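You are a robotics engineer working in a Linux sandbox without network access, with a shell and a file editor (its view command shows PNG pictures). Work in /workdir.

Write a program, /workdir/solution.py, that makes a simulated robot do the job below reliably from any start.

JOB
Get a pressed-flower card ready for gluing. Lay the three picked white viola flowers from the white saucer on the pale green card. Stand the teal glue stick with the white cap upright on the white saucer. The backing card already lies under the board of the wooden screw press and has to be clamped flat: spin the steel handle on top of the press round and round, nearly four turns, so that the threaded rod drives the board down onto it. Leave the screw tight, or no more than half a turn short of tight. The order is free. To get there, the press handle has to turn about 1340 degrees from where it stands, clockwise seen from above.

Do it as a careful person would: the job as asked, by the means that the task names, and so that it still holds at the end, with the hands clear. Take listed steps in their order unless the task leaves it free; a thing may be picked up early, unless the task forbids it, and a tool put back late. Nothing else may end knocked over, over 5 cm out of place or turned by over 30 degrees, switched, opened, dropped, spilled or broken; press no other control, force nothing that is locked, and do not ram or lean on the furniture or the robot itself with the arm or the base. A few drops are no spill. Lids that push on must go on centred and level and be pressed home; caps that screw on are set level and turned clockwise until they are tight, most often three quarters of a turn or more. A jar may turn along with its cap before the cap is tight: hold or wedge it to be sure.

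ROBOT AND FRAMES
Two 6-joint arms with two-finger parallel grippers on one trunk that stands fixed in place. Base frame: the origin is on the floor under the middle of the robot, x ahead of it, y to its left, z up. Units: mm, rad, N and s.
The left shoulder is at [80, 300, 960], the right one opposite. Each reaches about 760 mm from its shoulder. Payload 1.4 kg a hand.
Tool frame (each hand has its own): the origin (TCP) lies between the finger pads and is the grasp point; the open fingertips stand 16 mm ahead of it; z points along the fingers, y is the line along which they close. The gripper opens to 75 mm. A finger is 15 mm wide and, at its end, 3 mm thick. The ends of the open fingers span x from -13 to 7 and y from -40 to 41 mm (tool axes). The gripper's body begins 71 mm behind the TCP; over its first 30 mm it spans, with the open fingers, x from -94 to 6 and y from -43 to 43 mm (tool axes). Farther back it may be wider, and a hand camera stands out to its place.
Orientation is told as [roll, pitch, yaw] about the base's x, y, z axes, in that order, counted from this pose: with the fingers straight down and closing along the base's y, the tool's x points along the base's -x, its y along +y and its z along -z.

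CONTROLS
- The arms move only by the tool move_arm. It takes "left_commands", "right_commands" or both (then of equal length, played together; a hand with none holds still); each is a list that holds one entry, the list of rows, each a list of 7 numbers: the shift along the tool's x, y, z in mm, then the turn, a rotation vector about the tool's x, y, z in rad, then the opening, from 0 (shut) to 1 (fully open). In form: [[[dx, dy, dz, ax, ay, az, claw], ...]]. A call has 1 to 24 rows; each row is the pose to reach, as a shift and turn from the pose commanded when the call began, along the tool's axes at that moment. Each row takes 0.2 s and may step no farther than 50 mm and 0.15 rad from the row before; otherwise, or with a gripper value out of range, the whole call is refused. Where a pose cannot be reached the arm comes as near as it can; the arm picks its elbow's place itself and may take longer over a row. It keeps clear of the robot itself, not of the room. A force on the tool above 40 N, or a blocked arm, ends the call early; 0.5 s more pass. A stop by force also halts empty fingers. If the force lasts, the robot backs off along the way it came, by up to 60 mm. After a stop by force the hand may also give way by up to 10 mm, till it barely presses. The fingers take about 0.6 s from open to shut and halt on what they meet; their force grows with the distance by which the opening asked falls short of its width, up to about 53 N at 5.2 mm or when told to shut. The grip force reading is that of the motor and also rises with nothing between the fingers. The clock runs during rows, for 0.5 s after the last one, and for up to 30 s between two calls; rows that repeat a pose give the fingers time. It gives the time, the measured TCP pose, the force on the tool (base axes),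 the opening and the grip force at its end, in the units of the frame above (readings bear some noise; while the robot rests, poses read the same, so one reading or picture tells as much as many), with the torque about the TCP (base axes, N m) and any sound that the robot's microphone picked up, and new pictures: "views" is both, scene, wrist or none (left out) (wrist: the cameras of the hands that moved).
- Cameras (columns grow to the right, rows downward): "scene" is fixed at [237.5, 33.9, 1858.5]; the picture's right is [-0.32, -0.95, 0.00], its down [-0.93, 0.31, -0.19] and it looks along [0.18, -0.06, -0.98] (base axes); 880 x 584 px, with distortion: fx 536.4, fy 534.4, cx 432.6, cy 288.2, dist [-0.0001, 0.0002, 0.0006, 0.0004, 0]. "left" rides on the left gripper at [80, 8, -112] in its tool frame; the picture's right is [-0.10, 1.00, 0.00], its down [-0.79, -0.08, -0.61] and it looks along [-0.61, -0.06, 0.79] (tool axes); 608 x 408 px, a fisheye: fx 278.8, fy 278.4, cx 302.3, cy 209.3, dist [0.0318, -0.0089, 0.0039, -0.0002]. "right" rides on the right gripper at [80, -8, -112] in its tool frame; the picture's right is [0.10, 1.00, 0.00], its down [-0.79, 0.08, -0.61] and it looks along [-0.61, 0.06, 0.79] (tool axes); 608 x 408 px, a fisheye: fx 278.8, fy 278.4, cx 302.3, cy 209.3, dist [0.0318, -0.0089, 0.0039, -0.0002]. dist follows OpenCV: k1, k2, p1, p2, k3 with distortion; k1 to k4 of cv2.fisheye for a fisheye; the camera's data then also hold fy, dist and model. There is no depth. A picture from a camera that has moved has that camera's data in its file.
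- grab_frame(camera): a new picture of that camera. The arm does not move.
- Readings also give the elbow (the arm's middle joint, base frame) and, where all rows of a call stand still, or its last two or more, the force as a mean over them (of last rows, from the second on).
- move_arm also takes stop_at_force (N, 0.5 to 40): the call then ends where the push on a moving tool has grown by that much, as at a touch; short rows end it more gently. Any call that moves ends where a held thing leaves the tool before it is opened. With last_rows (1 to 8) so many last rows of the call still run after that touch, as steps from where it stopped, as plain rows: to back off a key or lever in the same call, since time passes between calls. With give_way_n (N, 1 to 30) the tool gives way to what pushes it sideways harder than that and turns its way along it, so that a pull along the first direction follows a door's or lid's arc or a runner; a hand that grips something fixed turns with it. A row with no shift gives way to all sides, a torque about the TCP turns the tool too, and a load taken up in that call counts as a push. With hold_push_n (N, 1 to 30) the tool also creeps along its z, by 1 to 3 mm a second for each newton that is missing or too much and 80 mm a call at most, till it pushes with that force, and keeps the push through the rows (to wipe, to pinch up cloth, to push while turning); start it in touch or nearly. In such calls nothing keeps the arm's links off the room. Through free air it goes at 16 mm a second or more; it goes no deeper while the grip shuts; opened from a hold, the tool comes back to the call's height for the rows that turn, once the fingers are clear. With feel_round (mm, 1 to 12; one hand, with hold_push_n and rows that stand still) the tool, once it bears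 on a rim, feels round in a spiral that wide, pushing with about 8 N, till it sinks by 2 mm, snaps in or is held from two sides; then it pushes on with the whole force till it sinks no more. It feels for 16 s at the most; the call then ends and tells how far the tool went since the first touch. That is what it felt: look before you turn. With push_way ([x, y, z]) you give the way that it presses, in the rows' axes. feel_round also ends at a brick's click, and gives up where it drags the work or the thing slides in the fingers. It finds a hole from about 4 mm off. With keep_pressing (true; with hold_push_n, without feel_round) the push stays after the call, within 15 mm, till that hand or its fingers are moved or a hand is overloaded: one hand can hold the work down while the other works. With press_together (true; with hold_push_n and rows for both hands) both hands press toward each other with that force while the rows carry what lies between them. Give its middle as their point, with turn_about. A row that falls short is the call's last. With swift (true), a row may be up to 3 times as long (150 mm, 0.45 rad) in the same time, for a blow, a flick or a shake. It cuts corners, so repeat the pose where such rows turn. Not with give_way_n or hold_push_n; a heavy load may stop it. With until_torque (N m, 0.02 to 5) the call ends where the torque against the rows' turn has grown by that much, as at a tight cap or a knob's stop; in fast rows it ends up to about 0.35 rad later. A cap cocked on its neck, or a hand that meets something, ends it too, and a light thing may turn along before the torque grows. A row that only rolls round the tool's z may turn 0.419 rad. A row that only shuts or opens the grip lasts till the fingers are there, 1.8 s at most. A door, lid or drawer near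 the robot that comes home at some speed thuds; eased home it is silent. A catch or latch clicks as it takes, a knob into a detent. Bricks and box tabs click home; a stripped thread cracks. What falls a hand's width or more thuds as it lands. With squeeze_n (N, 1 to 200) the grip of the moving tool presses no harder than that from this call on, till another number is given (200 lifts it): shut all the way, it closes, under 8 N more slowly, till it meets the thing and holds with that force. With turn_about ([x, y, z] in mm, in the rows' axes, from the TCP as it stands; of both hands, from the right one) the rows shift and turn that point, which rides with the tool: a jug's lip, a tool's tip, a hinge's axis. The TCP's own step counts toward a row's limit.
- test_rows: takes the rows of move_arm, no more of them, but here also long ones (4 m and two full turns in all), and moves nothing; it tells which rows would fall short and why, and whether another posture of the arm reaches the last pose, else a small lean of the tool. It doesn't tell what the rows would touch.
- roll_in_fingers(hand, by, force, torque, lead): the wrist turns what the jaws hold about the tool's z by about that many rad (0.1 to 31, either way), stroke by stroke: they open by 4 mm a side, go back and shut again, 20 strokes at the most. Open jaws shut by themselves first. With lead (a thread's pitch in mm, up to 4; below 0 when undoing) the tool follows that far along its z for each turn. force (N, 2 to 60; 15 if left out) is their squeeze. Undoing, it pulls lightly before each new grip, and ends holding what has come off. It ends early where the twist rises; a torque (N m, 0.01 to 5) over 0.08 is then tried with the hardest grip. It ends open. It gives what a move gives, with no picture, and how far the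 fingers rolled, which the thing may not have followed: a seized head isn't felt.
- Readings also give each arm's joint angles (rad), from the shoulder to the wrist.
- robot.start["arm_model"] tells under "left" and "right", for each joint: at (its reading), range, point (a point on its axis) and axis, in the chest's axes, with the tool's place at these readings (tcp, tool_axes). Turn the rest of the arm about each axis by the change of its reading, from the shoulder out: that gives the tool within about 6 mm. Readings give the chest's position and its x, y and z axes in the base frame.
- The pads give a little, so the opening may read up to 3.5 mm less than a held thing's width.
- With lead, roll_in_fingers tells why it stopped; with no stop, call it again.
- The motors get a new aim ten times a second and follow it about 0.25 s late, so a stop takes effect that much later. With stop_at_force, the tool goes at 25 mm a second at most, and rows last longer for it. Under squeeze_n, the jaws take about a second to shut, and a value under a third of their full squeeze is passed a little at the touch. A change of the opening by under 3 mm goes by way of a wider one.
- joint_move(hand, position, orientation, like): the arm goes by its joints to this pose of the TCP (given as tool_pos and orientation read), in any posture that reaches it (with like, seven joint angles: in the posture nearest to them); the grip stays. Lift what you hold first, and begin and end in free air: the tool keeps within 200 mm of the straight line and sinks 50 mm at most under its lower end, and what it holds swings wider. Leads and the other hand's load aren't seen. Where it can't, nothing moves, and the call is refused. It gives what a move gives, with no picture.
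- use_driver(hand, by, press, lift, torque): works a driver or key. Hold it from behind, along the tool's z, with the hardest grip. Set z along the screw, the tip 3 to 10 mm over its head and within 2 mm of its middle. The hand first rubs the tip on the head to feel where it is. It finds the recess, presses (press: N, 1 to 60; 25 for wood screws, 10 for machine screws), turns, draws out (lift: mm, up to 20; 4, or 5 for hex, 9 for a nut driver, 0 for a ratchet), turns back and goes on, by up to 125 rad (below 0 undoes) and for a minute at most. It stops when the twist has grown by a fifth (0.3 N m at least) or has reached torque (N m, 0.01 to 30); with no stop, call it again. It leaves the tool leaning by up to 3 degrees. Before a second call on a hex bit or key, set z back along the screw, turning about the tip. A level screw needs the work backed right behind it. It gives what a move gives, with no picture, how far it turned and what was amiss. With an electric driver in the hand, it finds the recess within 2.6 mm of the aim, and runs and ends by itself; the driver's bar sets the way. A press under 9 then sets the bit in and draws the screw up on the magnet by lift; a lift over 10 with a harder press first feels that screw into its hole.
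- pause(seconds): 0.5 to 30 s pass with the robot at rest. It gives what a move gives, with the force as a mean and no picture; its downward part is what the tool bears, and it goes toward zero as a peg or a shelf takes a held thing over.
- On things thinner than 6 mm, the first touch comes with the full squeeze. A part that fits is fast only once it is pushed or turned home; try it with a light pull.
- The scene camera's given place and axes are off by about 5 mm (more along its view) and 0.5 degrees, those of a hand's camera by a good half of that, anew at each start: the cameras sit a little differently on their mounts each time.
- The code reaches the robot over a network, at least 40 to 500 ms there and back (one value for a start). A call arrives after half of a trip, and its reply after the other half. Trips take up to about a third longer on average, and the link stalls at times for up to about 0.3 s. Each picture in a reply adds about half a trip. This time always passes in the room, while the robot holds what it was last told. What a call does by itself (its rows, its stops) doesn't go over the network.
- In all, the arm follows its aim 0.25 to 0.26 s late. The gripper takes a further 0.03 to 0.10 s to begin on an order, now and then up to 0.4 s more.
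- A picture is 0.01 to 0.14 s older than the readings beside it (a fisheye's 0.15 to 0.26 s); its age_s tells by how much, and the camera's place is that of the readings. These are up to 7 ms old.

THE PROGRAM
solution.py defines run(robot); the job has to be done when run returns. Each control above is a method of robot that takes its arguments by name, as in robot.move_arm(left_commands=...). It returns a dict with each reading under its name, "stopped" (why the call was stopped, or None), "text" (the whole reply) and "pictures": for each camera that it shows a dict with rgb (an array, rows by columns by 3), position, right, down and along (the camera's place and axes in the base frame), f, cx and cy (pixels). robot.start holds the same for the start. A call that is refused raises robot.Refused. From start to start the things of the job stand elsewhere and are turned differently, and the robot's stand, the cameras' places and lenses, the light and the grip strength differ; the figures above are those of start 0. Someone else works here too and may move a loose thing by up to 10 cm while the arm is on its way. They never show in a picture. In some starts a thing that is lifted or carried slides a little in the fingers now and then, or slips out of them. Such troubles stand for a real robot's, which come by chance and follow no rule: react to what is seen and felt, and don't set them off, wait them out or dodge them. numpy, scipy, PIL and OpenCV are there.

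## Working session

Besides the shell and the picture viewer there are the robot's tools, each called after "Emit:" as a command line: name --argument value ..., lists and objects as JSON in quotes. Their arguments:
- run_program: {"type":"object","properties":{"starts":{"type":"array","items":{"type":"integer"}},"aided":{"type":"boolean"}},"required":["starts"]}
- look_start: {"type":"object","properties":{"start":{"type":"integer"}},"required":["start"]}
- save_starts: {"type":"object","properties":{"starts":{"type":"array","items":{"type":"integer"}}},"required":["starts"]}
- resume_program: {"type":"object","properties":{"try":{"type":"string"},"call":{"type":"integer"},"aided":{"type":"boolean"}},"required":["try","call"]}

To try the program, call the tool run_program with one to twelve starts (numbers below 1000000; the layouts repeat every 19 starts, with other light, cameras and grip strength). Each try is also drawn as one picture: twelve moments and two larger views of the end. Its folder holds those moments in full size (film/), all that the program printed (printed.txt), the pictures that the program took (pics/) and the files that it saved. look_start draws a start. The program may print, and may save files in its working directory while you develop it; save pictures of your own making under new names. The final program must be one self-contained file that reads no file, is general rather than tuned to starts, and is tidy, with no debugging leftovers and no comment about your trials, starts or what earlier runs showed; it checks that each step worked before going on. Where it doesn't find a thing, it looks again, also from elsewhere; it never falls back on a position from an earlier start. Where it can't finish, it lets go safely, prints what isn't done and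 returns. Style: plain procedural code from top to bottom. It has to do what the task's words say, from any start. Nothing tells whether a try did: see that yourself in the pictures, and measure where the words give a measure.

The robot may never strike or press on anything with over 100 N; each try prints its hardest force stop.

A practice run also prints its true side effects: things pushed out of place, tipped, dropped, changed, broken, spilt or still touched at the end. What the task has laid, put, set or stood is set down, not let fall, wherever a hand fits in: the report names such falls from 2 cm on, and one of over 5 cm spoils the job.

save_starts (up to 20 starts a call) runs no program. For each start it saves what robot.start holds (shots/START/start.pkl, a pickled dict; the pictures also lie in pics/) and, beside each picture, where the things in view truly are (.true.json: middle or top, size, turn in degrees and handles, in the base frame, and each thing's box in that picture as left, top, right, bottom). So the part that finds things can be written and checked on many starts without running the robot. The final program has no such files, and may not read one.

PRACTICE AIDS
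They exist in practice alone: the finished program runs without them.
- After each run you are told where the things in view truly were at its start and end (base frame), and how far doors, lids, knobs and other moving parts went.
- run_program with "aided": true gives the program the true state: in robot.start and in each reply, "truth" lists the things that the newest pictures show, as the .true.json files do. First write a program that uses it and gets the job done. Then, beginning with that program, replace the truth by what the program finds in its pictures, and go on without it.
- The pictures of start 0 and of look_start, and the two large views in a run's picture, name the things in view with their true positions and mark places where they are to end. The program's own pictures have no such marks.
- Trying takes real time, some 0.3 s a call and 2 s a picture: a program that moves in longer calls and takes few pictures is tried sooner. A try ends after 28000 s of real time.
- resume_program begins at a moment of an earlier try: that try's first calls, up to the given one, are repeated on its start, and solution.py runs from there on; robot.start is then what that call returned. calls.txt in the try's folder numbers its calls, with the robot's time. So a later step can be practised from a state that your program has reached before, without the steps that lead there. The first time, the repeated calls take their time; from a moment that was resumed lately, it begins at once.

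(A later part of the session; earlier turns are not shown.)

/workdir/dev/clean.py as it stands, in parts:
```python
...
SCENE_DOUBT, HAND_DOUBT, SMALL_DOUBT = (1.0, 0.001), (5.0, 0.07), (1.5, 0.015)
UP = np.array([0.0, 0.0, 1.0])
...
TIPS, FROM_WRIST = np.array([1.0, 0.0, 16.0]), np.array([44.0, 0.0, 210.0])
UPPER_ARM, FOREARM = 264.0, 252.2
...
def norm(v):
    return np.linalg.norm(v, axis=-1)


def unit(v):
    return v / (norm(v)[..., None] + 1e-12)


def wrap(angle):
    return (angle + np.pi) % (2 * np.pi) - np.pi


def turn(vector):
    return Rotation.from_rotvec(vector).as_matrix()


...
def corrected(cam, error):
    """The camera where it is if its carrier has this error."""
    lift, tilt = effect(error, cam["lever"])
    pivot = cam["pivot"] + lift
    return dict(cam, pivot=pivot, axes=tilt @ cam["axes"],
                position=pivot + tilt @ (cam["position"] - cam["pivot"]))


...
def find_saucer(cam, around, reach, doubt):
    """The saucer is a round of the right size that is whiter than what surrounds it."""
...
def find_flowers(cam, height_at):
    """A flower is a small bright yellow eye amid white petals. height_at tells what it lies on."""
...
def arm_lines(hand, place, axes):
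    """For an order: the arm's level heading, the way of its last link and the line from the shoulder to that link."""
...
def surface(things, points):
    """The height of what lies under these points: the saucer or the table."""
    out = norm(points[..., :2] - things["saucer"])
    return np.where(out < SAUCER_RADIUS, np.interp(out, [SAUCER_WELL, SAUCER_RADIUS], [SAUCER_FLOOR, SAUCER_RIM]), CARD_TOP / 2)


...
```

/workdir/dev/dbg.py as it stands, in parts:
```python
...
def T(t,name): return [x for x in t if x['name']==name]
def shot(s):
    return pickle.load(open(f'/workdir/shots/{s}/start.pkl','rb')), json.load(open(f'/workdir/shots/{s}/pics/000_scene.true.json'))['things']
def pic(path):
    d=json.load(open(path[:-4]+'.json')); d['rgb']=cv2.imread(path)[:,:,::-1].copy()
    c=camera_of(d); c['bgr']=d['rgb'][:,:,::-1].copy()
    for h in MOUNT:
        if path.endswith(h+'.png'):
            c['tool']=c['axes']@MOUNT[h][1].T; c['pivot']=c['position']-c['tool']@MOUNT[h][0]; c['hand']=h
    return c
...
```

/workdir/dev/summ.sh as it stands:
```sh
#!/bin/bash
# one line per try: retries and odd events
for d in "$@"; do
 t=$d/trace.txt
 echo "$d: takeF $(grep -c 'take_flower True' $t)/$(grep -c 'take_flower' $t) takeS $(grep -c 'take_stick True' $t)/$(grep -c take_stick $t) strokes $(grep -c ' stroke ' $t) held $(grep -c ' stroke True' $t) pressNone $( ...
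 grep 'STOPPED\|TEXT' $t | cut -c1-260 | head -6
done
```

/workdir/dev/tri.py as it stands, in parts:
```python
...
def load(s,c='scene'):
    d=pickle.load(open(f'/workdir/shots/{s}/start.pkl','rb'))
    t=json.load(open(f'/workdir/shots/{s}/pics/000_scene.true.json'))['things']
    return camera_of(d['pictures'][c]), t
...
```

```bash
cd /workdir/runs && ../dev/summ.sh 015_*; grep -v "    send\|      true\|PIC\|find_press\|refind_press\|find_knob\| stroke \|watch_handle" 015_start25/trace.txt | cut -c1-260 | sed -n 1,120p
```

```text
015_start1150: takeF 3/3 takeS 1/1 strokes 9 held 1 pressNone 0 saucerNone 6 cardNone 1 stop 0 text 0 | The press handle has been turned by 1406 degrees. 
015_start25: takeF 2/18 takeS 1/14 strokes 9 held 1 pressNone 0 saucerNone 42 cardNone 0 stop 0 text 0 | The press handle has been turned by 1405 degrees. Not done: only 2 of the three flowers are seen on the card. Not done: the glue stick is not seen standing on the saucer. 
015_start443: takeF 3/9 takeS 1/1 strokes 9 held 1 pressNone 0 saucerNone 21 cardNone 0 stop 0 text 0 | The press handle has been turned by 1404 degrees. 
015_start6: takeF 3/5 takeS 1/1 strokes 9 held 1 pressNone 0 saucerNone 15 cardNone 0 stop 0 text 0 | The press handle has been turned by 1405 degrees. 
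   2.4 JOINT left [395.9 298.9 946.8] [396.0, 299.3, 946.2]
   6.2 JOINT right [ 395.3 -299.2  950.4] [395.5, -299.2, 950.4]
   7.3 find_saucer {'pose': [346.1, 188.0], 'error': [0.394, -0.0, -0.0], 'share': 1.0, 'extent': 0.97} 
   7.3 find_card {'pose': [474.24, 70.077, 2.395], 'error': [1.658, 0.0, -0.001], 'share': 1.0, 'extent': 1.0} 
  11.9 mount_error [-1.424, 4.283, -1.819] 
 225.5 mount_error [-5.892, -2.083, -0.004] 
 225.5 find_saucer {'pose': [353.2, 175.1], 'error': [-10.084, 0.088, 0.089], 'share': 1.0, 'extent': 0.94} 
 225.5 find_stick {'foot': [311.5, 35.9, 760.5], 'axis': [0.0, 0.0, 1.0], 'match': 0.93} 
 225.5 find_flowers [[337.4, 194.2, 770.0], [344.9, 152.3, 770.0], [379.9, 187.9, 770.0]] 
 228.4 find_saucer None 
 228.4 find_card {'pose': [478.085, 49.06, 2.398], 'error': [3.345, 0.015, 0.003], 'share': 1.0, 'extent': 1.0} 
 228.4 find_stick {'foot': [307.9, 25.5, 760.5], 'axis': [0.0, 0.0, 1.0], 'match': 0.91} 
 228.4 find_flowers [] 
 231.6 find_saucer {'pose': [353.7, 176.1], 'error': [-10.621, 0.093, 0.09], 'share': 1.0, 'extent': 1.0} 
 231.6 find_stick {'foot': [312.3, 35.9, 760.5], 'axis': [0.0, 0.0, 1.0], 'match': 0.95} 
 231.6 find_flowers [[338.0, 195.2, 770.0], [345.3, 153.3, 770.0], [380.4, 188.9, 770.0]] 
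 231.6 plan_flower {'worth': 13.07, 'ease': 8.44, 'flower': [338.0, 195.2, 770.0], 'local': [36.0, -16.0], 'heading': -0.88, 'lean': 0.3} tips [331.7 183.5 879.7] w 75.0
 231.6 plan_flower {'worth': 14.01, 'ease': 8.88, 'flower': [345.3, 153.3, 770.0], 'local': [36.0, -16.0], 'heading': -1.87, 'lean': 0.15} tips [331.7 183.5 879.7] w 75.0
 231.6 plan_flower {'worth': 13.85, 'ease': 9.03, 'flower': [380.4, 188.9, 770.0], 'local': [36.0, -16.0], 'heading': 0.36, 'lean': 0.3} tips [331.7 183.5 879.7] w 75.0
 239.1 find_saucer {'pose': [354.5, 174.8], 'error': [-9.134, 0.073, 0.094], 'share': 1.0, 'extent': 0.71} 
 239.1 find_stick {'foot': [316.1, 29.5, 760.5], 'axis': [0.0, 0.0, 1.0], 'match': 0.87} 
 239.1 find_flowers [[345.9, 151.9, 770.0], [338.1, 193.9, 770.0], [380.8, 187.8, 770.0]] 
 252.1 sink True tips [380.6 187.5 766.2] w 47.0 goal [380.8 187.8 769.1]
 252.1 find_saucer None 
 252.1 find_stick None 
 252.1 find_flowers [[344.4, 149.9, 770.0], [336.7, 191.7, 770.0], [379.3, 185.6, 770.0]] 
 256.1 take_flower True tips [381.7 187.6 765. ] w 29.2
 260.5 carry True tips [463.3  87.2 802.6] w 29.2
 260.5 find_saucer None 
 260.5 find_card {'pose': [476.882, 48.57, 2.395], 'error': [2.208, 0.027, 0.004], 'share': 1.0, 'extent': 0.83} 
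 260.5 find_stick {'foot': [308.7, 31.1, 760.5], 'axis': [0.0, 0.0, 1.0], 'match': 0.83} 
 260.5 find_flowers [[504.3, 66.2, 764.5]] 
 270.4 sink True tips [461.5  85.  762.3] w 29.2 goal [461.3  84.8 762. ]
 270.4 find_saucer None 
 270.4 find_card {'pose': [477.34, 49.661, 2.397], 'error': [0.07, 0.001, 0.001], 'share': 1.0, 'extent': 0.64} 
 270.4 find_stick None 
 270.4 find_flowers [[462.4, 85.2, 764.5]] 
 270.4 lay_flower None tips [461.5  85.  762.4] w 29.2
 279.7 find_saucer None 
 279.7 find_card {'pose': [475.401, 44.967, 2.405], 'error': [-0.07, 0.008, -0.006], 'share': 1.0, 'extent': 1.0} 
 279.7 find_stick None 
 279.7 find_flowers [[459.2, 82.3, 764.5]] 
 282.8 find_saucer {'pose': [353.9, 176.4], 'error': [-10.65, 0.091, 0.087], 'share': 1.0, 'extent': 1.0} 
 282.8 find_stick {'foot': [312.6, 36.3, 760.5], 'axis': [0.0, 0.0, 1.0], 'match': 0.95} 
 282.8 find_flowers [[338.3, 195.6, 770.0], [346.2, 154.1, 770.0], [464.9, 91.2, 764.5]] 
 282.8 plan_flower {'worth': 13.01, 'ease': 8.34, 'flower': [338.3, 195.6, 770.0], 'local': [0.0, 16.0], 'heading': -0.88, 'lean': 0.15} tips [333.2 182.1 880.6] w 75.0
 282.8 plan_flower {'worth': 13.62, 'ease': 9.0, 'flower': [346.2, 154.1, 770.0], 'local': [0.0, 16.0], 'heading': -1.69, 'lean': 0.15} tips [333.2 182.1 880.6] w 75.0
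 290.4 find_saucer {'pose': [348.1, 171.0], 'error': [-7.379, 0.115, 0.091], 'share': 1.0, 'extent': 0.76} 
 290.4 find_stick {'foot': [308.5, 33.5, 760.5], 'axis': [0.0, 0.0, 1.0], 'match': 0.97} 
 290.4 find_flowers [[332.3, 189.8, 770.0], [340.7, 148.5, 770.0], [457.9, 86.5, 764.5]] 
 303.2 sink True tips [340.5 148.2 764.2] w 47.0 goal [340.7 148.5 768.1]
 303.2 find_saucer None 
 303.2 find_stick {'foot': [308.8, 34.4, 760.5], 'axis': [0.0, 0.0, 1.0], 'match': 0.97} 
 303.2 find_flowers [[331.7, 187.8, 770.0], [339.8, 146.8, 770.0], [456.5, 85.1, 764.5]] 
 306.6 take_flower True tips [337.5 149.3 764.1] w 30.0
 314.6 carry True tips [465.3  33.8 803.5] w 29.2
 314.6 find_card {'pose': [476.018, 44.085, 2.411], 'error': [0.971, -0.007, 0.003], 'share': 1.0, 'extent': 0.89} 
 314.6 find_stick {'foot': [287.1, 43.6, 760.5], 'axis': [0.0, 0.0, 1.0], 'match': 0.67} 
 314.6 find_flowers [[459.5, 83.3, 764.5], [486.9, 66.3, 764.5], [331.7, 188.0, 770.0]] 
 324.5 sink True tips [465.1  31.9 762.5] w 29.2 goal [465.3  32.2 761.2]
 324.5 find_card {'pose': [475.341, 43.028, 2.411], 'error': [-0.083, -0.001, 0.001], 'share': 1.0, 'extent': 0.8} 
 324.5 find_stick {'foot': [311.2, 24.1, 760.5], 'axis': [0.0, 0.0, 1.0], 'match': 0.84} 
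 324.5 find_flowers [[465.9, 36.6, 764.5], [331.2, 187.9, 770.0]] 
 324.5 lay_flower None tips [465.   31.9 762.4] w 29.2
 335.9 find_saucer None 
 335.9 find_card {'pose': [474.022, 47.059, 2.409], 'error': [-1.519, 0.003, -0.002], 'share': 1.0, 'extent': 1.0} 
 335.9 find_stick None 
 335.9 find_flowers [[457.7, 84.1, 764.5], [463.6, 37.9, 764.5]] 
 339.0 find_saucer {'pose': [353.0, 175.8], 'error': [-10.314, 0.095, 0.089], 'share': 1.0, 'extent': 1.0} 
 339.0 find_stick {'foot': [311.5, 35.5, 760.5], 'axis': [0.0, 0.0, 1.0], 'match': 0.95} 
 339.0 find_flowers [[337.4, 194.9, 770.0], [461.2, 92.1, 764.5], [466.6, 46.3, 764.5]] 
 339.0 plan_flower {'worth': 7.21, 'ease': 4.97, 'flower': [337.4, 194.9, 770.0], 'local': [-36.0, -16.0], 'heading': -1.41, 'lean': 0.75} tips [327.3 179.4 883.1] w 75.0
 346.2 find_saucer None 
 346.2 find_stick {'foot': [333.2, 115.0, 772.5], 'axis': [-0.434, -0.901, 0.0], 'match': 0.67} 
 346.2 find_flowers [[334.8, 228.8, 774.2], [442.5, 133.6, 764.5]] 
 346.2 take_flower False tips [340.  195.8 805.2] w 47.0
 356.6 find_saucer None 
 356.6 find_card {'pose': [473.261, 46.303, 2.406], 'error': [2.985, 0.013, -0.002], 'share': 1.0, 'extent': 1.0} 
 356.6 find_stick None 
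 356.6 find_flowers [[456.9, 83.3, 764.5], [462.7, 37.2, 764.5]] 
 359.7 find_saucer {'pose': [353.7, 176.6], 'error': [-10.628, 0.092, 0.089], 'share': 1.0, 'extent': 1.0} 
 359.7 find_stick {'foot': [312.4, 36.1, 760.5], 'axis': [0.0, 0.0, 1.0], 'match': 0.94} 
 359.7 find_flowers [[338.1, 195.6, 770.0], [461.8, 92.8, 764.5], [467.4, 47.2, 764.5]] 
 359.7 plan_flower {'worth': 7.26, 'ease': 5.02, 'flower': [338.1, 195.6, 770.0], 'local': [-36.0, -16.0], 'heading': -1.41, 'lean': 0.75} tips [332.9 183.4 880.7] w 74.8
 366.9 find_saucer None 
 366.9 find_stick {'foot': [296.6, 42.7, 772.5], 'axis': [0.526, 0.851, 0.0], 'match': 0.67} 
 366.9 find_flowers [[335.0, 229.0, 774.1], [442.9, 133.5, 764.5]] 
 366.9 take_flower False tips [340.1 196.9 804.1] w 46.8
 376.9 find_saucer None 
 376.9 find_card {'pose': [473.087, 45.981, 2.406], 'error': [3.38, 0.013, -0.001], 'share': 1.0, 'extent': 1.0} 
 376.9 find_stick None 
 376.9 find_flowers [[456.8, 83.1, 764.5], [462.5, 37.0, 764.5]] 
 380.0 find_saucer {'pose': [353.9, 176.7], 'error': [-10.502, 0.09, 0.09], 'share': 1.0, 'extent': 1.0} 
 380.0 find_stick {'foot': [312.6, 37.2, 760.5], 'axis': [0.0, 0.0, 1.0], 'match': 0.95} 
 380.0 find_flowers [[338.3, 195.8, 770.0], [462.2, 92.8, 764.5], [467.4, 47.5, 764.5]] 
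 380.0 plan_flower {'worth': 7.2, 'ease': 4.98, 'flower': [338.3, 195.8, 770.0], 'local': [-36.0, -16.0], 'heading': -1.41, 'lean': 0.75} tips [333.5 185.8 881. ] w 74.8
 387.2 find_saucer None 
 387.2 find_stick {'foot': [332.7, 120.7, 772.5], 'axis': [-0.373, -0.928, 0.0], 'match': 0.68} 
 387.2 find_flowers [[334.9, 227.6, 773.7]] 
 387.2 take_flower False tips [340.6 196.2 804.4] w 46.8
 397.3 find_saucer None 
 397.3 find_card {'pose': [473.369, 45.77, 2.408], 'error': [3.078, 0.015, -0.002], 'share': 1.0, 'extent': 1.0} 
 397.3 find_stick None 
 397.3 find_flowers [[457.1, 82.9, 764.5], [462.8, 36.7, 764.5]] 
 400.4 find_saucer {'pose': [353.6, 176.2], 'error': [-10.939, 0.092, 0.088], 'share': 1.0, 'extent': 1.0} 
 400.4 find_stick {'foot': [312.3, 35.9, 760.5], 'axis': [0.0, 0.0, 1.0], 'match': 0.95} 
 400.4 find_flowers [[338.1, 195.2, 770.0], [461.6, 92.5, 764.5], [467.2, 47.2, 764.5]] 
 400.4 plan_flower {'worth': 7.21, 'ease': 5.0, 'flower': [338.1, 195.2, 770.0], 'local': [-36.0, -16.0], 'heading': -1.41, 'lean': 0.75} tips [333.1 183.  880.8] w 74.8
 407.6 find_saucer {'pose': [350.6, 188.6], 'error': [-4.993, 0.052, 0.104], 'share': 0.95, 'extent': 0.73} 
 407.6 find_stick {'foot': [334.7, -183.1, 772.5], 'axis': [-0.768, -0.641, 0.0], 'match': 0.73} 
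 407.6 find_flowers [[335.2, 207.4, 770.0], [457.7, 103.9, 764.5]] 
 407.6 take_flower False tips [339.1 194.9 816.4] w 46.8
 417.7 find_saucer None 
 417.7 find_card {'pose': [471.472, 44.545, 2.411], 'error': [-1.508, 0.048, -0.005], 'share': 1.0, 'extent': 1.0} 
 417.7 find_stick {'foot': [322.4, 10.3, 772.5], 'axis': [-0.973, 0.23, 0.0], 'match': 0.66} 
 417.7 find_flowers [[455.1, 81.7, 764.5], [461.2, 35.3, 764.5]] 
 421.1 find_saucer {'pose': [353.9, 177.6], 'error': [-10.368, 0.09, 0.094], 'share': 1.0, 'extent': 1.0} 
 421.1 find_stick {'foot': [312.5, 37.9, 760.5], 'axis': [0.0, 0.0, 1.0], 'match': 0.95} 
 421.1 find_flowers [[338.3, 196.7, 770.0], [462.2, 94.0, 764.5], [467.1, 48.9, 764.5]] 
 421.1 plan_flower {'worth': 7.18, 'ease': 5.03, 'flower': [338.3, 196.7, 770.0], 'local': [-36.0, -16.0], 'heading': -1.4, 'lean': 0.75} tips [328.3 195.4 881. ] w 74.8
```

View /workdir/runs/015_start25/film.png

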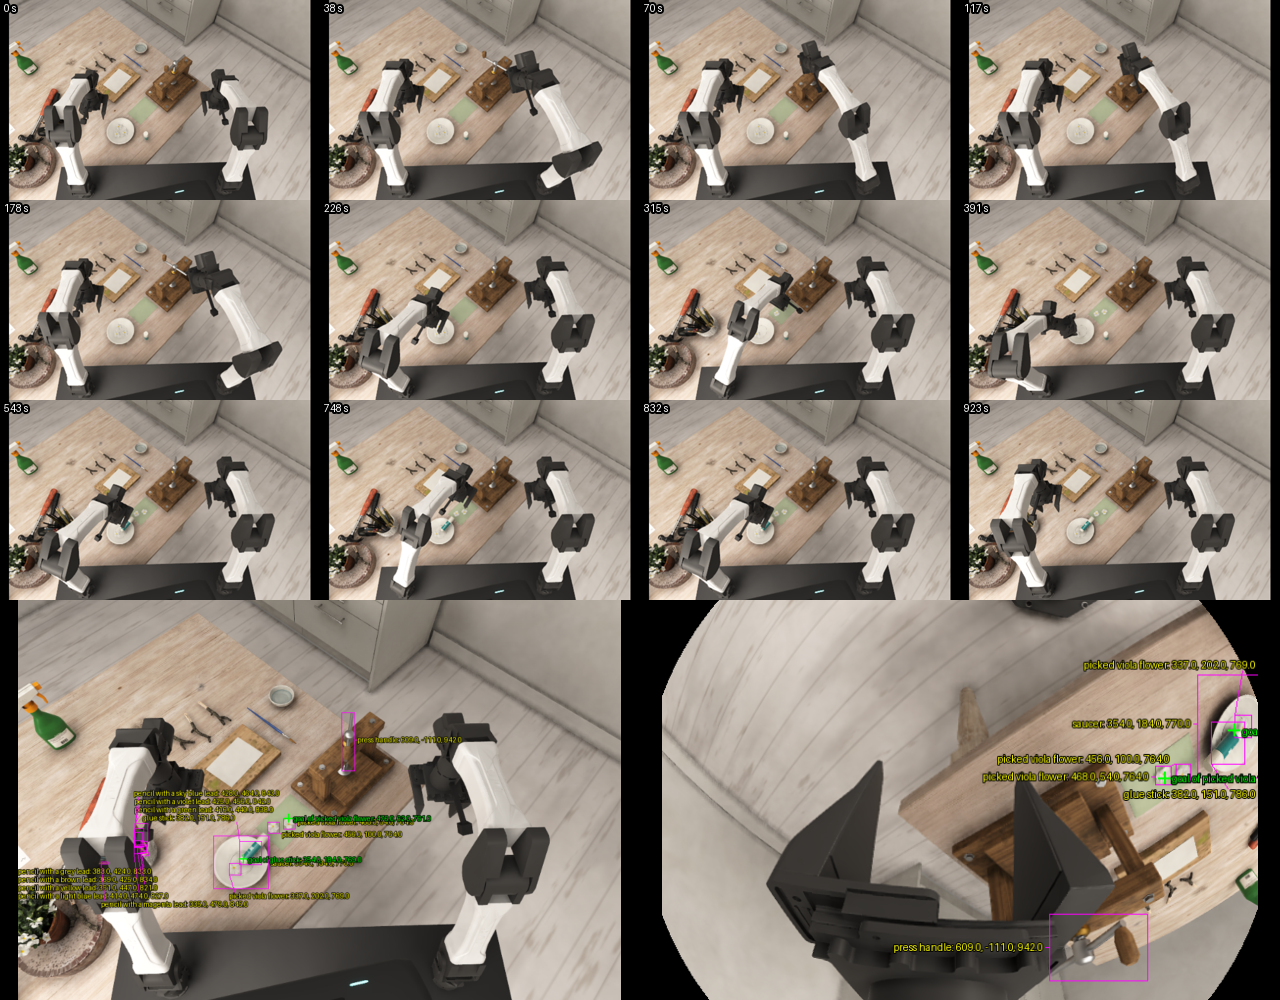

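```bash
cd /workdir/dev && cat t30.py t31.py t32.py; sed -n 1,12p ../runs/015_start25/calls.txt | cut -c1-300; cat ../runs/015_start25/pics/$(ls ../runs/015_start25/pics | grep left.json | sed -n 3p) | head -c 900; python3 -c "
import pickle
s=pickle.load(open('/workdir/shots/0/start.pkl','rb'))
import json; print(json.dumps(s['arm_model']['left']))"
```

```text
exec(open('dbg.py').read())
np.set_printoptions(precision=3)
D='../runs/013_start443/pics/'
ims=[]
for n in (114,137,140,147,219,230):
    c=pic(D+'%d_left.png'%n); c['position']=c['position']+c['tool']@np.array([0.945,1.159,2.313])
    for e0 in ([-13,0.08,0.10],[-22,0.11,0.08],[-5,0.11,0.08]):
        cc=corrected(c,np.array(e0))
        f=find_card(cc,[478,49],120,(15,0.07))
        print(n,e0,c['pivot'],f and (f['pose'],f['error']+e0,round(f['share'],2),round(f['extent'],2)))
    if f:
        im=c['bgr'].copy(); dots(im,project(corrected(cc,f['error']),card_outline(f['pose'])[0])); ims.append(im)
cv2.imwrite('/tmp/m.png',np.vstack([np.hstack(ims[:3]),np.hstack((ims[3:]+[ims[0]*0]*3)[:3])]))
exec(open('dbg.py').read())
import re
from multiprocessing import Pool
def work(d):
    tr=open(d+'/trace.txt').read()
    m=re.findall(r'mount_error \[(.*?)\]',tr); mount=np.array(eval(m[-1]))
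    sau=np.array(eval(re.findall(r"find_saucer \{'pose': \[(.*?)\]",tr)[1])); card=np.array(eval(re.findall(r"find_card \{'pose': \[(.*?)\]",tr)[1]))
    out=[]; err=None
    for f in sorted(glob.glob(d+'/pics/*_left.png'))[1:34]:
        c=pic(f); c['position']=c['position']+c['tool']@mount
        if norm(sau-c['pivot'][:2])<170:
            fit=find_saucer(c,sau,120,HAND_DOUBT)
            if fit: err=fit['error']; out.append(('s',f,c['pivot'],c['tool'],fit['pose'],fit['error'],fit['share'],fit['extent']))
        if norm(card[:2]-c['pivot'][:2])<130 and err is not None:
            fits=[(find_card(corrected(c,err+[dz,0,0]),card,60,(12,0.04)),dz) for dz in (0,-10,10)]
            fits=[(a,dz) for a,dz in fits if a]
            if fits:
                fit,dz=max(fits,key=lambda t:t[0]['share']+t[0]['extent'])
                out.append(('c',f,c['pivot'],c['tool'],fit['pose'],fit['error']+err+[dz,0,0],fit['share'],fit['extent']))
    return d,out
if __name__=='__main__':
    with Pool(2) as p: res=p.map(work,sorted(glob.glob('../runs/013_*')+glob.glob('../runs/011_*')))
    pickle.dump(res,open('errs.pkl','wb'))
exec(open('dbg.py').read())
res=pickle.load(open('errs.pkl','rb'))
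hand=dict(side=1)
for d,out in res:
    out=[o for o in out if o[6]>0.88 and o[7]>0.5]
    z=np.array([o[5][0] for o in out]); row=[]
    A=[];B=[]
    for o in out:
        place,axes=o[2],o[3]
        _,link,_=arm_lines(hand,place,axes)
        L1=axes@[43.8,0,166.5]; L2=L1+73.9*link
        w=np.r_[o[5][1:],0]
        A.append(np.cross(w,L1)[2]); B.append(np.cross(w,L2)[2])
    A=np.array(A);B=np.array(B)
    k=np.polyfit(B,z,1)[0]
    print(d[8:],len(out),'tilt',np.mean([o[5][1:] for o in out],0)*57.3,'z %.1f..%.1f'%(z.min(),z.max()),'sd TCP %.1f j5 %.1f j4 %.1f k %.2f'%(z.std(),(z-A).std(),(z-B).std(),k),'range j4 %.1f'%np.ptp(z-B))
1 1.3 s move_arm
2 2.4 s joint_move
3 3.6 s move_arm
4 5.1 s move_arm
5 6.2 s joint_move
6 7.3 s move_arm
7 7.6 s grab_frame
8 10.5 s move_arm
9 11.9 s move_arm
10 12.3 s grab_frame
11 18.5 s move_arm
12 20.6 s move_arm
{"position": [360.9, 145.9, 997.3], "right": [0.5556, 0.8314, 0.0006], "down": [0.4547, -0.3043, 0.837], "along": [0.6961, -0.4648, -0.5471], "f": 278.8, "cx": 302.3, "cy": 209.3, "fy": 278.4, "dist": [0.0318, -0.0089, 0.0039, -0.0002], "model": "fisheye", "age_s": 0.242}{"at": [-0.0014, 0.4667, 0.0, 1.62717, 1.04598, 1.56957, -0.00419], "range": [[-2.58309, 3.01942], [-1.53589, 2.05949], [0.0, 0.0], [0.03491, 3.05433], [-1.53589, 1.53589], [0.03491, 3.10669], [-2.05949, 2.05949]], "point": [[60.0, 300.0, -40.9], [80.0, 300.0, 0.0], [80.0, 300.0, 0.0], [198.8, 300.2, 235.8], [441.0, 300.5, 165.4], [480.6, 300.6, 91.5], [441.2, 300.5, 56.1]], "axis": [[0.0, 0.0, -1.0], [-0.0015, 1.0, 0.0], [0.0, 0.0, 0.0], [-0.0015, 1.0, 0.0], [-0.0015, 1.0, 0.0], [1.0, 0.0015, 0.0018], [-0.0018, 0.0012, 1.0]], "slides": [false, false, false, false, false, false, false], "tcp": [397.4, 300.5, -75.0], "tool_axes": [[-1.0, 0.0026, -0.0018],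 [0.0026, 1.0, -0.0012], [0.0018, -0.0012, -1.0]]}
```

```bash
cd /workdir/runs && for s in 443 6; do echo == $s; grep "plan_flower\|take_flower\|find_saucer" 015_start$s/trace.txt | grep -B2 "take_flower False" | cut -c1-200 | head -24; done
```

```text
== 443
 201.3 plan_flower {'worth': 12.71, 'ease': 8.89, 'flower': [380.1, 188.9, 770.0], 'local': [-36.0, -16.0], 'heading': 0.36, 'lean': 0.6} tips [332.8 184.6 878.9] w 75.0
 208.4 find_saucer None 
 208.4 take_flower False tips [347.5 150.9 803.3] w 47.1
--
 219.8 plan_flower {'worth': 12.55, 'ease': 8.76, 'flower': [380.4, 188.6, 770.0], 'local': [-36.0, -16.0], 'heading': 0.36, 'lean': 0.6} tips [333.2 179.8 879.4] w 75.0
 226.6 find_saucer None 
 226.6 take_flower False tips [347.5 153.8 806.5] w 47.1
--
 237.6 plan_flower {'worth': 12.68, 'ease': 8.86, 'flower': [380.3, 189.0, 770.0], 'local': [-36.0, -16.0], 'heading': 0.36, 'lean': 0.6} tips [335.5 181.6 877.9] w 75.0
 245.1 find_saucer None 
 245.1 take_flower False tips [347.4 153.5 804.5] w 46.8
--
 255.9 plan_flower {'worth': 12.66, 'ease': 8.84, 'flower': [380.6, 189.0, 770.0], 'local': [-36.0, -16.0], 'heading': 0.36, 'lean': 0.6} tips [333.6 182.6 881.4] w 74.7
 263.0 find_saucer None 
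 263.0 take_flower False tips [348.  154.3 807.6] w 46.8
--
 273.8 plan_flower {'worth': 12.52, 'ease': 8.74, 'flower': [380.2, 188.6, 770.0], 'local': [-36.0, -16.0], 'heading': 0.36, 'lean': 0.6} tips [333.9 182.2 880. ] w 74.7
 281.0 find_saucer None 
 281.0 take_flower False tips [348.1 153.4 806.4] w 46.8
--
 291.9 plan_flower {'worth': 12.56, 'ease': 8.77, 'flower': [380.1, 188.9, 770.0], 'local': [-36.0, -16.0], 'heading': 0.36, 'lean': 0.6} tips [332.7 181.7 879.9] w 75.0
 298.8 find_saucer None 
 298.8 take_flower False tips [350.1 152.9 805.8] w 47.1
== 6
 220.6 plan_flower {'worth': 12.49, 'ease': 8.76, 'flower': [380.6, 189.6, 770.0], 'local': [-36.0, -16.0], 'heading': 0.37, 'lean': 0.6} tips [333.  184.5 879.7] w 74.9
 228.9 find_saucer None 
 228.9 take_flower False tips [348.9 152.5 806.1] w 47.0
--
 249.6 find_saucer None 
 263.7 find_saucer {'pose': [351.5, 180.8], 'error': [-4.273, 0.071, 0.099], 'share': 1.0, 'extent': 0.68} 
 268.4 take_flower False tips [346.3 165.7 768. ] w 0.0
```

```bash
cd /workdir/dev && cat > t40.py <<'E'
exec(open('dbg.py').read())
res=pickle.load(open('errs.pkl','rb'))
hand=dict(side=1)
def jac(place,axes):
    out,link,span=arm_lines(hand,place,axes)
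    across=np.cross(UP,out); base=np.array([60.,300,960]); sh=base+20*out
    L=norm(span); a=np.arccos(np.clip((UPPER_ARM**2+L*L-FOREARM**2)/(2*UPPER_ARM*L),-1,1))
    elbow=sh+turn(-a*across)@unit(span)*UPPER_ARM
    w4=sh+span; w5=w4+73.9*link
    ax=np.array([UP,across,across,across,np.cross(link,across),axes[:,2]]); pt=np.array([base,sh,elbow,w4,w5,w5])
    return ax,pt
allr=[]
for d,out in res:
    s=int(d.split('start')[1]); _,t=shot(s%19)
    sau=np.array(T(t,'saucer')[0]['centre']); c=T(t,'green mount board')[0]; card=np.array(c.get('top',c.get('centre'))); cy=np.radians(c['yaw'])
    out=[o for o in out if o[6]>0.88 and o[7]>0.5]
    A=[];y=[];W=[];kind=[]
    for o in out:
        place,axes=o[2],o[3]; ax,pt=jac(place,axes)
        obj=sau if o[0]=='s' else card
        dp=np.cross(ax,place-pt)   # 6x3
        ex=np.zeros((2,4)); k=0 if o[0]=='s' else 2; ex[0,k]=ex[1,k+1]=1
        A.append(np.r_[dp[:,2],0,0,0,0]); y.append(o[5][0]); W.append(1/1.5); kind.append(0)
        for i in (0,1): A.append(np.r_[ax[:,i],0,0,0,0]); y.append(o[5][1+i]); W.append(1/0.007); kind.append(1)
        sh=dp+np.cross(np.outer(ax[:,2],UP),obj-place)
        for i in (0,1): A.append(np.r_[sh[:,i],ex[i]]); y.append(obj[i]-o[4][i]); W.append(1/2.); kind.append(2)
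        if o[0]=='c': A.append(np.r_[ax[:,2],0,0,0,0]); y.append(wrap(2*(cy-o[4][2]))/2); W.append(1/0.007); kind.append(3)
    A=np.array(A);y=np.array(y);W=np.array(W);kind=np.array(kind)
    P=np.diag(np.r_[np.ones(6)/0.04,np.ones(4)/2.])
    x=np.linalg.lstsq(np.r_[A*W[:,None],P],np.r_[y*W,np.zeros(10)],rcond=None)[0]
    r=y-A@x
    tl=y[kind==1].reshape(-1,2)
    print(d[8:].ljust(14),len(out),'d',np.degrees(x[:6]),'| res z %.1f tilt %.2f xy %.1f yaw %.2f'%(r[kind==0].std(),57.3*np.sqrt((r[kind==1]**2).mean()),np.sqrt((r[kind==2]**2).mean()),57.3*np.sqrt((r[kind==3]**2).mean())),'| const tilt %.2f'%(57.3*np.sqrt(tl.var(0).mean())),'xy %.1f'%np.sqrt((y[kind==2]**2).mean()), x[6:])
E
python3 t40.py
```

```text
011_start11    26 d [-0.5 -1.1  1.8 -1.5 -0.3  0.5] | res z 0.8 tilt 0.43 xy 1.2 yaw 0.30 | const tilt 0.41 xy 2.1 [0.9 2.1 0.3 6.9]
011_start12    26 d [-0.3 -0.3  1.  -0.1 -0.2 -1. ] | res z 0.7 tilt 0.49 xy 1.7 yaw 0.39 | const tilt 0.60 xy 4.1 [3.9 4.6 5.6 5.2]
011_start13    24 d [-0.6 -0.9  1.5 -1.   0.8  1.8] | res z 0.8 tilt 0.50 xy 1.8 yaw 0.27 | const tilt 0.46 xy 3.4 [ 2.4 -1.2  3.4  4.6]
011_start14    27 d [-0.4 -0.9  1.6 -0.8 -0.3  2.3] | res z 0.9 tilt 0.52 xy 1.7 yaw 0.32 | const tilt 0.44 xy 2.7 [3.8 1.9 4.2 6.4]
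011_start15    26 d [-1.1 -1.   2.  -2.4  0.6  0.5] | res z 0.6 tilt 0.49 xy 1.6 yaw 0.35 | const tilt 0.50 xy 1.9 [-0.5  3.1  2.3  7.1]
011_start16    26 d [-0.3 -1.1  1.8 -1.1 -0.9  3.1] | res z 0.7 tilt 0.49 xy 1.3 yaw 0.32 | const tilt 0.33 xy 1.8 [3.2 1.7 1.3 5.4]
011_start17    24 d [ 0.1 -0.3  1.3  0.4 -1.   4.8] | res z 1.4 tilt 0.47 xy 1.2 yaw 0.22 | const tilt 0.40 xy 2.6 [ 7.5 -1.4  7.2  1.3]
011_start18    24 d [ 0.8  0.   1.2  1.5 -1.6  3.3] | res z 1.4 tilt 0.48 xy 2.3 yaw 0.42 | const tilt 0.42 xy 7.3 [ 7.7 -0.9  9.5  1.8]
013_start1049  29 d [-1.1 -1.8  2.4 -4.8 -0.5 -0.4] | res z 1.4 tilt 0.43 xy 1.3 yaw 0.21 | const tilt 0.55 xy 4.4 [-7.9  4.3 -8.8 10.2]
013_start1150  29 d [-1.5  0.   0.2  0.4  2.6  3.6] | res z 1.2 tilt 0.43 xy 1.3 yaw 0.30 | const tilt 0.28 xy 2.4 [ 2.7 -0.2  7.9  4.2]
013_start140   29 d [-0.2 -2.1  3.2 -4.3 -2.8 -1. ] | res z 1.3 tilt 0.48 xy 1.7 yaw 0.42 | const tilt 0.79 xy 4.0 [-3.9  9.1 -5.5 12.2]
013_start241   23 d [-0.5 -1.1  1.4 -0.6  0.7  2.3] | res z 0.7 tilt 0.57 xy 1.9 yaw 0.29 | const tilt 0.53 xy 3.6 [ 1.8 -0.7  2.4  4. ]
013_start342   26 d [-0.1 -1.1  1.8 -1.7 -1.5  1. ] | res z 0.7 tilt 0.48 xy 1.5 yaw 0.34 | const tilt 0.47 xy 2.4 [1.5 2.4 2.3 6.3]
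013_start39    26 d [-0.5 -0.5  1.3 -1.3  0.  -2.7] | res z 0.6 tilt 0.53 xy 2.0 yaw 0.44 | const tilt 0.95 xy 4.3 [-0.4  5.7  2.7  8.2]
013_start443   25 d [-0.5  1.7 -0.6  6.3  1.6  3.3] | res z 3.4 tilt 0.64 xy 2.1 yaw 0.51 | const tilt 0.49 xy 10.6 [19.7 -3.9 22.7  3.3]
013_start544   27 d [-0.4 -0.4  1.3 -0.6 -0.1 -0.8] | res z 0.9 tilt 0.46 xy 2.0 yaw 0.38 | const tilt 0.53 xy 4.1 [4.3 3.5 5.  6.1]
013_start645   25 d [ 0.5  0.   1.   1.4 -1.7  2.5] | res z 1.3 tilt 0.53 xy 1.8 yaw 0.48 | const tilt 0.31 xy 6.9 [8.3 1.8 9.3 4.8]
013_start746   26 d [-0.6 -0.4  1.4 -0.8 -1.7  5.2] | res z 0.8 tilt 0.54 xy 1.9 yaw 0.57 | const tilt 0.63 xy 4.1 [2.3 3.3 8.2 9. ]
013_start847   26 d [-0.6 -1.   1.8 -1.7 -0.1  0.5] | res z 0.8 tilt 0.43 xy 1.3 yaw 0.28 | const tilt 0.42 xy 1.6 [1.1 2.4 1.4 5.8]
013_start948   25 d [ 0.1 -0.6  1.3  0.5 -1.1  4.9] | res z 1.1 tilt 0.44 xy 2.0 yaw 0.29 | const tilt 0.33 xy 4.2 [ 6.  -0.1  5.9  3.2]
```

```bash
cd /workdir/dev && cat > t41.py <<'E'
exec(open('dbg.py').read())
import re
np.set_printoptions(precision=1)
d=sys.argv[1]
tr=open(d+'/trace.txt').read()
mount=np.array(eval(re.findall(r'mount_error \[(.*?)\]',tr)[-1]))
blocks=tr.split('PIC left')[1:]
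files=sorted(glob.glob(d+'/pics/*_left.png'))[1:]
sau=np.array(eval(re.findall(r"find_saucer \{'pose': \[(.*?)\]",tr)[0])); err=np.zeros(3)
for f,b in list(zip(files,blocks))[:int(sys.argv[2])]:
    b=b.split('    send')[0]
    c=pic(f); c['position']=c['position']+c['tool']@mount; c['lever']=c['tool']@FROM_WRIST
    if norm(sau-c['pivot'][:2])>170: continue
    old=find_saucer(c,sau,120,HAND_DOUBT)
    fit=find_saucer(corrected(c,err),sau,120,HAND_DOUBT)
    if fit: err=err+fit['error']; sau=fit['pose']
    fl=find_flowers(corrected(c,err),lambda p: surface(dict(saucer=sau),p))
    tf=np.array([eval(x) for x in re.findall(r'true picked viola flower (\[.*?\])',b)]); ts=[eval(x) for x in re.findall(r'true saucer (\[.*?\])',b)]
    rel=[]
    for x in fl:
        if len(tf) and ts and norm(x[:2]-sau)<70:
            dd=(x[:2]-sau)-(tf[:,:2]-np.array(ts[0][:2])); rel.append(dd[np.argmin(norm(dd))])
    print(f[-12:-9],'z%.0f lean %.2f'%(c['pivot'][2],np.arccos(-c['tool'][2,2])),'old',bool(old),'new',fit and '%s %s %.2f/%.2f'%(fit['pose'],err*[1,57.3,57.3],fit['share'],fit['extent']),*rel)
E
python3 t41.py ../runs/015_start25 30; echo; python3 t41.py ../runs/015_start443 26
```

```text
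112 z899 lean 0.19 old True new [353.2 175.1] [-10.    5.1   5.1] 1.00/0.94 [2.2 1.1] [2.7 2.2] [2.7 2.8]
114 z918 lean 0.33 old False new None
116 z909 lean 0.32 old True new [353.7 176.1] [-10.7   5.3   5.1] 1.00/1.00 [2.4 1.1] [2.7 2.2] [2.8 2.8]
120 z837 lean 0.38 old True new [354.5 174.8] [-9.1  4.2  5.4] 0.99/0.70 [2.4 2.1] [1.6 1.1] [2.3 3.1]
133 z795 lean 0.39 old False new None [0.9 0.1] [ 0.2 -1. ] [0.8 0.9]
137 z833 lean 0.43 old False new None
147 z792 lean 0.44 old False new None
153 z914 lean 0.35 old False new None
156 z910 lean 0.32 old True new [353.9 176.4] [-10.7   5.2   5. ] 1.00/1.00 [1.5 1.2] [2.3 1.7]
159 z835 lean 0.25 old True new [348.2 170.9] [-7.3  6.6  5.2] 1.00/0.76 [1.2 0.8] [2.6 1.5]
172 z791 lean 0.27 old False new [347.5 168.8] [-6.8  6.6  5. ] 0.89/0.58 [1.1 0.7] [2.3 1.6]
193 z905 lean 0.33 old False new None
195 z912 lean 0.32 old True new [353.  175.7] [-10.3   5.4   5.1] 1.00/1.00 [2.4 1.1]
198 z843 lean 0.85 old False new None [-0.2 35.1]
205 z917 lean 0.34 old False new None
207 z910 lean 0.31 old True new [353.7 176.5] [-10.6   5.3   5.1] 1.00/1.00 [2.4 1. ]
210 z842 lean 0.85 old False new None [-0.7 34.3]
217 z919 lean 0.34 old False new None
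219 z910 lean 0.31 old True new [353.9 176.6] [-10.5   5.2   5.1] 1.00/1.00 [2.4 1.2]
222 z842 lean 0.86 old False new None [-1.  32.9]
229 z917 lean 0.33 old False new None
231 z911 lean 0.31 old True new [353.7 176.2] [-11.    5.3   5.1] 1.00/1.00 [2.4 1. ]
234 z842 lean 0.86 old True new None [-1.8 36.2]
241 z912 lean 0.32 old False new None
243 z910 lean 0.32 old True new [353.9 177.6] [-10.4   5.1   5.3] 1.00/1.00 [2.5 1.1]
246 z842 lean 0.85 old False new None [-1.3 31.4]
253 z917 lean 0.34 old False new None
255 z910 lean 0.32 old True new [353.8 176.7] [-10.3   5.3   5.2] 1.00/1.00 [2.3 1. ]

110 z900 lean 0.19 old True new [353.7 175.1] [-9.5  5.   5.2] 1.00/0.97 [2.3 1.3] [2.6 2.2] [2.8 2.8]
112 z916 lean 0.34 old False new None
115 z908 lean 0.32 old True new [353.5 176.1] [-10.2   5.3   5.3] 1.00/1.00 [2.3 1. ] [2.7 2.1] [2.7 2.7]
118 z838 lean 0.69 old False new [351.4 180. ] [-5.1  4.8  5.8] 0.99/0.78 [2.7 2.5] [2.  0.9] [3.  2.2]
125 z917 lean 0.34 old False new None
127 z909 lean 0.32 old True new [353.5 175.7] [-10.5   5.3   5.2] 1.00/1.00 [2.2 1. ] [2.7 2.1] [2.9 2.9]
131 z841 lean 0.68 old False new [352.  180.2] [-5.   4.8  5.9] 1.00/0.78 [2.7 2.7] [2.1 0.8] [3.  2.2]
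137 z917 lean 0.34 old False new None
139 z908 lean 0.32 old True new [353.5 176.3] [-10.4   5.3   5.3] 1.00/1.00 [2.2 1. ] [2.7 2.2] [2.8 2.7]
143 z839 lean 0.68 old False new [351.6 180.3] [-5.1  4.8  5.9] 1.00/0.79 [2.7 2.6] [2.  0.9] [3.1 2.2]
149 z917 lean 0.33 old False new None
152 z911 lean 0.32 old True new [353.8 176.2] [-10.2   5.2   5.2] 1.00/1.00 [2.2 1.2] [2.6 2.2] [2.8 2.8]
155 z842 lean 0.69 old False new [351.6 180.6] [-4.8  4.7  5.9] 0.99/0.79 [2.7 2.7] [2.1 0.8] [3.  2.2]
162 z917 lean 0.34 old False new None
164 z910 lean 0.32 old True new [353.3 175.7] [-10.2   5.2   5.3] 1.00/1.00 [2.3 1.1] [2.6 2.2] [2.9 2.9]
167 z840 lean 0.68 old False new [351.2 180.2] [-4.4  4.8  5.8] 1.00/0.79 [2.8 2.6] [2.1 0.9] [3.1 2.1]
174 z918 lean 0.34 old False new None
176 z909 lean 0.32 old True new [353.1 176. ] [-9.8  5.4  5.2] 1.00/1.00 [2.3 1.2] [2.5 2.2] [3.  2.9]
179 z840 lean 0.68 old False new [351.3 180.5] [-4.7  4.8  5.8] 1.00/0.79 [2.6 2.7] [2.  0.8] [3.  2.2]
186 z918 lean 0.34 old False new None
188 z910 lean 0.31 old True new [353.8 175.9] [-10.4   5.2   5.2] 1.00/1.00 [2.3 1.1] [2.4 2.2] [2.8 2.8]
192 z838 lean 0.67 old True new [351.3 180.5] [-4.   4.7  5.9] 0.98/0.78 [2.6 2.7] [2.  0.9] [3.3 2.1]
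204 z791 lean 0.66 old True new [351.4 179.8] [-3.5  4.3  5.8] 0.98/0.69 [2.8 2.8] [2.3 1.8] [3.9 2. ]
224 z916 lean 0.35 old False new None
```

```bash
cd /workdir/dev && cat > t42.py <<'E'
import re,glob,numpy as np
rows=[]
for d in sorted(glob.glob('../runs/012_*')+glob.glob('../runs/015_*')):
    for b in open(d+'/trace.txt').read().split('PIC left')[1:]:
        b=b.split('    send')[0]
        m=re.search(r"find_stick \{'foot': (\[.*?\]), 'axis': (\[.*?\]), 'match': (.*?)\}",b)
        t=re.search(r'true glue stick (\[.*?\]) \S+ (\S+)',b)
        if not m or not t: continue
        foot,axis,match=np.array(eval(m[1])),np.array(eval(m[2])),float(m[3]); mid=np.array(eval(t[1])); tilt=float(t[2])
        if tilt<20 and mid[2]>815: continue
        err=np.linalg.norm((foot+42*axis-mid)[:2])
        rows.append((tilt>45,axis[2]<0.5,match,err))
rows=np.array(rows,float)
for tl in (0,1):
    for dl in (0,1):
        r=rows[(rows[:,0]==tl)&(rows[:,1]==dl)]
        if len(r): print('true lying',tl,'det lying',dl,len(r),'match pct',np.percentile(r[:,2],[0,10,25,50,90,100]),'err',np.percentile(r[:,3],[50,90,100]).round(0))
r=rows[rows[:,0]==rows[:,1]]
for lo,hi in ((.65,.7),(.7,.75),(.75,.8),(.8,.85),(.85,1.01)):
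    q=r[(r[:,2]>=lo)&(r[:,2]<hi)]; print(lo,len(q),np.percentile(q[:,3],[50,90,100]).round(0))
E
python3 t42.py; cat t33.py | head -30
```

```text
true lying 0 det lying 0 127 match pct [0.67 0.87 0.91 0.95 0.96 0.99] err [ 6. 25. 43.]
true lying 0 det lying 1 16 match pct [0.65   0.66   0.6675 0.685  0.795  0.86  ] err [ 35.  39. 252.]
true lying 1 det lying 0 13 match pct [0.81 0.82 0.82 0.82 0.83 0.83] err [15. 16. 16.]
true lying 1 det lying 1 126 match pct [0.72 0.77 0.78 0.9  0.94 0.95] err [ 6. 14. 23.]
0.65 2 [21. 23. 24.]
0.7 2 [10. 10. 10.]
0.75 34 [13. 17. 23.]
0.8 6 [11. 23. 28.]
0.85 209 [ 6. 17. 43.]
exec(open('dbg.py').read())
import re,collections
out=pickle.load(open('../runs/014_start0/probe.pkl','rb'))
hand=dict(side=1,error=np.zeros(3))
rows=[]
for tips,h,lean,text in out:
    kind='ok' if 'every row' in text else re.search(r'\(row \d+: ([a-z0-9\' ]*)',text).group(1) if '(row' in text else text[:40]
    last = kind!='ok' and re.search(r'row [\d, ]*5 \(',text) is not None
    axes=aim(h,lean); pts=tips+hand_points(hand,60)@axes.T
    rows.append((kind,last,arm_margin(hand,tips,axes),pts,tips,h,lean,text))
print(collections.Counter((r[0],r[1],r[2]>3) for r in rows))
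im=np.full((620,1500,3),255,np.uint8)
def pl(k,x,y,c): cv2.circle(im,(int(k*500+x*1.1),int(600-y)),2,c,-1)
for k in range(3):
    for g in range(0,450,50): cv2.line(im,(int(k*500+g*1.1),0),(int(k*500+g*1.1),620),(220,220,220)); cv2.putText(im,str(g),(int(k*500+g*1.1),615),0,0.35,(0,0,0))
for g in range(0,600,100): cv2.line(im,(0,600-g),(1500,600-g),(220,220,220))
for r in rows:
    if r[0]=='ok' or 'body' in r[0] and r[1]:
        p=r[3][np.argmin(r[3][:,0])]
        c=(0,160,0) if r[0]=='ok' else (0,0,255)
        pl(0,p[0],p[1]+200,c); pl(1,p[0],(p[2]-700)*1.5,c)
        place=r[4]-aim(r[5],r[6])@TIPS; w=place-aim(r[5],r[6])@[43.8,0,166.5]; pl(2,w[0],w[1]+200,c)
cv2.imwrite('/tmp/m.png',im)
for r in rows:
    if r[2]>3 and r[0]!='ok' and 'body' not in r[0]: print(r[4].round(),round(np.degrees(wrap(r[5]-arm_heading(hand,r[4])))),round(r[6],2),round(r[2]),r[7][28:150])
```

```bash
cd /workdir/dev && cat > t43.py <<'E'
import re,glob,numpy as np
for d in sorted(glob.glob('../runs/012_*')+glob.glob('../runs/015_*')):
    files=sorted(glob.glob(d+'/pics/*_left.png'))[1:]
    for f,b in zip(files,open(d+'/trace.txt').read().split('PIC left')[1:]):
        b=b.split('    send')[0]
        m=re.search(r"find_stick \{'foot': (\[.*?\]), 'axis': (\[.*?\]), 'match': (.*?)\}",b)
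        t=re.search(r'true glue stick (\[.*?\]) \S+ (\S+)',b)
        if not m or not t: continue
        foot,axis,match=np.array(eval(m[1])),np.array(eval(m[2])),float(m[3]); mid=np.array(eval(t[1])); tilt=float(t[2])
        if (tilt>45)!=(axis[2]<0.5): print(f[8:],foot,axis,match,mid,tilt)
E
python3 t43.py
```

```text
015_start25/pics/198_left.png [333.2 115.  772.5] [-0.434 -0.901  0.   ] 0.67 [311.  42. 802.] 0.0
015_start25/pics/210_left.png [296.6  42.7 772.5] [0.526 0.851 0.   ] 0.67 [311.  42. 802.] 0.0
015_start25/pics/222_left.png [332.7 120.7 772.5] [-0.373 -0.928  0.   ] 0.68 [311.  42. 802.] 0.0
015_start25/pics/234_left.png [ 334.7 -183.1  772.5] [-0.768 -0.641  0.   ] 0.73 [311.  42. 802.] 0.0
015_start25/pics/241_left.png [322.4  10.3 772.5] [-0.973  0.23   0.   ] 0.66 [311.  42. 802.] 0.0
015_start25/pics/246_left.png [300.8  35.2 772.5] [0.447 0.894 0.   ] 0.69 [311.  42. 802.] 0.0
015_start25/pics/258_left.png [298.1  38.  772.5] [0.487 0.873 0.   ] 0.7 [311.  42. 802.] 0.0
015_start25/pics/270_left.png [298.2  38.7 772.5] [0.5   0.866 0.   ] 0.7 [311.  42. 802.] 0.0
015_start25/pics/299_left.png [402.1 153.2 778. ] [-0.964  0.267  0.   ] 0.68 [344. 184. 841.] 1.0
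015_start25/pics/318_left.png [366.5 154.2 766. ] [0. 0. 1.] 0.82 [382. 151. 786.] 78.0
015_start25/pics/328_left.png [366.2 152.4 766. ] [0. 0. 1.] 0.82 [382. 151. 786.] 78.0
015_start25/pics/337_left.png [367.1 153.2 766. ] [0. 0. 1.] 0.82 [382. 151. 786.] 78.0
015_start25/pics/347_left.png [366.4 153.6 766. ] [0. 0. 1.] 0.82 [382. 151. 786.] 78.0
015_start25/pics/356_left.png [367.4 153.  766. ] [0. 0. 1.] 0.83 [382. 151. 786.] 78.0
015_start25/pics/366_left.png [366.7 152.9 766. ] [0. 0. 1.] 0.82 [382. 151. 786.] 78.0
015_start25/pics/489_left.png [366.8 152.7 766. ] [0. 0. 1.] 0.83 [382. 151. 786.] 78.0
015_start25/pics/499_left.png [366.5 154.2 766. ] [0. 0. 1.] 0.81 [382. 151. 786.] 78.0
015_start25/pics/508_left.png [367.6 153.2 766. ] [0. 0. 1.] 0.82 [382. 151. 786.] 78.0
015_start25/pics/517_left.png [368.  154.1 766. ] [0. 0. 1.] 0.83 [382. 151. 786.] 78.0
015_start25/pics/527_left.png [367.4 152.7 766. ] [0. 0. 1.] 0.83 [382. 151. 786.] 78.0
015_start25/pics/536_left.png [367.5 153.  766. ] [0. 0. 1.] 0.82 [382. 151. 786.] 78.0
015_start25/pics/545_left.png [366.8 153.9 766. ] [0. 0. 1.] 0.82 [382. 151. 786.] 78.0
015_start443/pics/125_left.png [324.1  13.3 772.5] [-0.991  0.135  0.   ] 0.66 [311.  42. 802.] 0.0
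015_start443/pics/137_left.png [324.1  11.9 772.5] [-0.975  0.222  0.   ] 0.65 [311.  42. 802.] 0.0
015_start443/pics/162_left.png [323.7  12.4 772.5] [-0.98  0.2   0.  ] 0.66 [311.  42. 802.] 0.0
015_start443/pics/174_left.png [323.3  12.5 772.5] [-0.993  0.12   0.   ] 0.67 [311.  42. 802.] 0.0
015_start443/pics/230_left.png [309.8  66.9 772.5] [ 0.126 -0.992  0.   ] 0.81 [311.  42. 802.] 0.0
015_start443/pics/246_left.png [321.6  56.3 772.5] [-0.434 -0.901  0.   ] 0.86 [311.  42. 802.] 0.0
015_start443/pics/255_left.png [314.3  56.2 772.5] [-0.236 -0.972  0.   ] 0.78 [311.  42. 802.] 0.0
015_start6/pics/232_left.png [319.7  58.9 772.5] [-0.337 -0.942  0.   ] 0.78 [311.  42. 802.] 0.0
```

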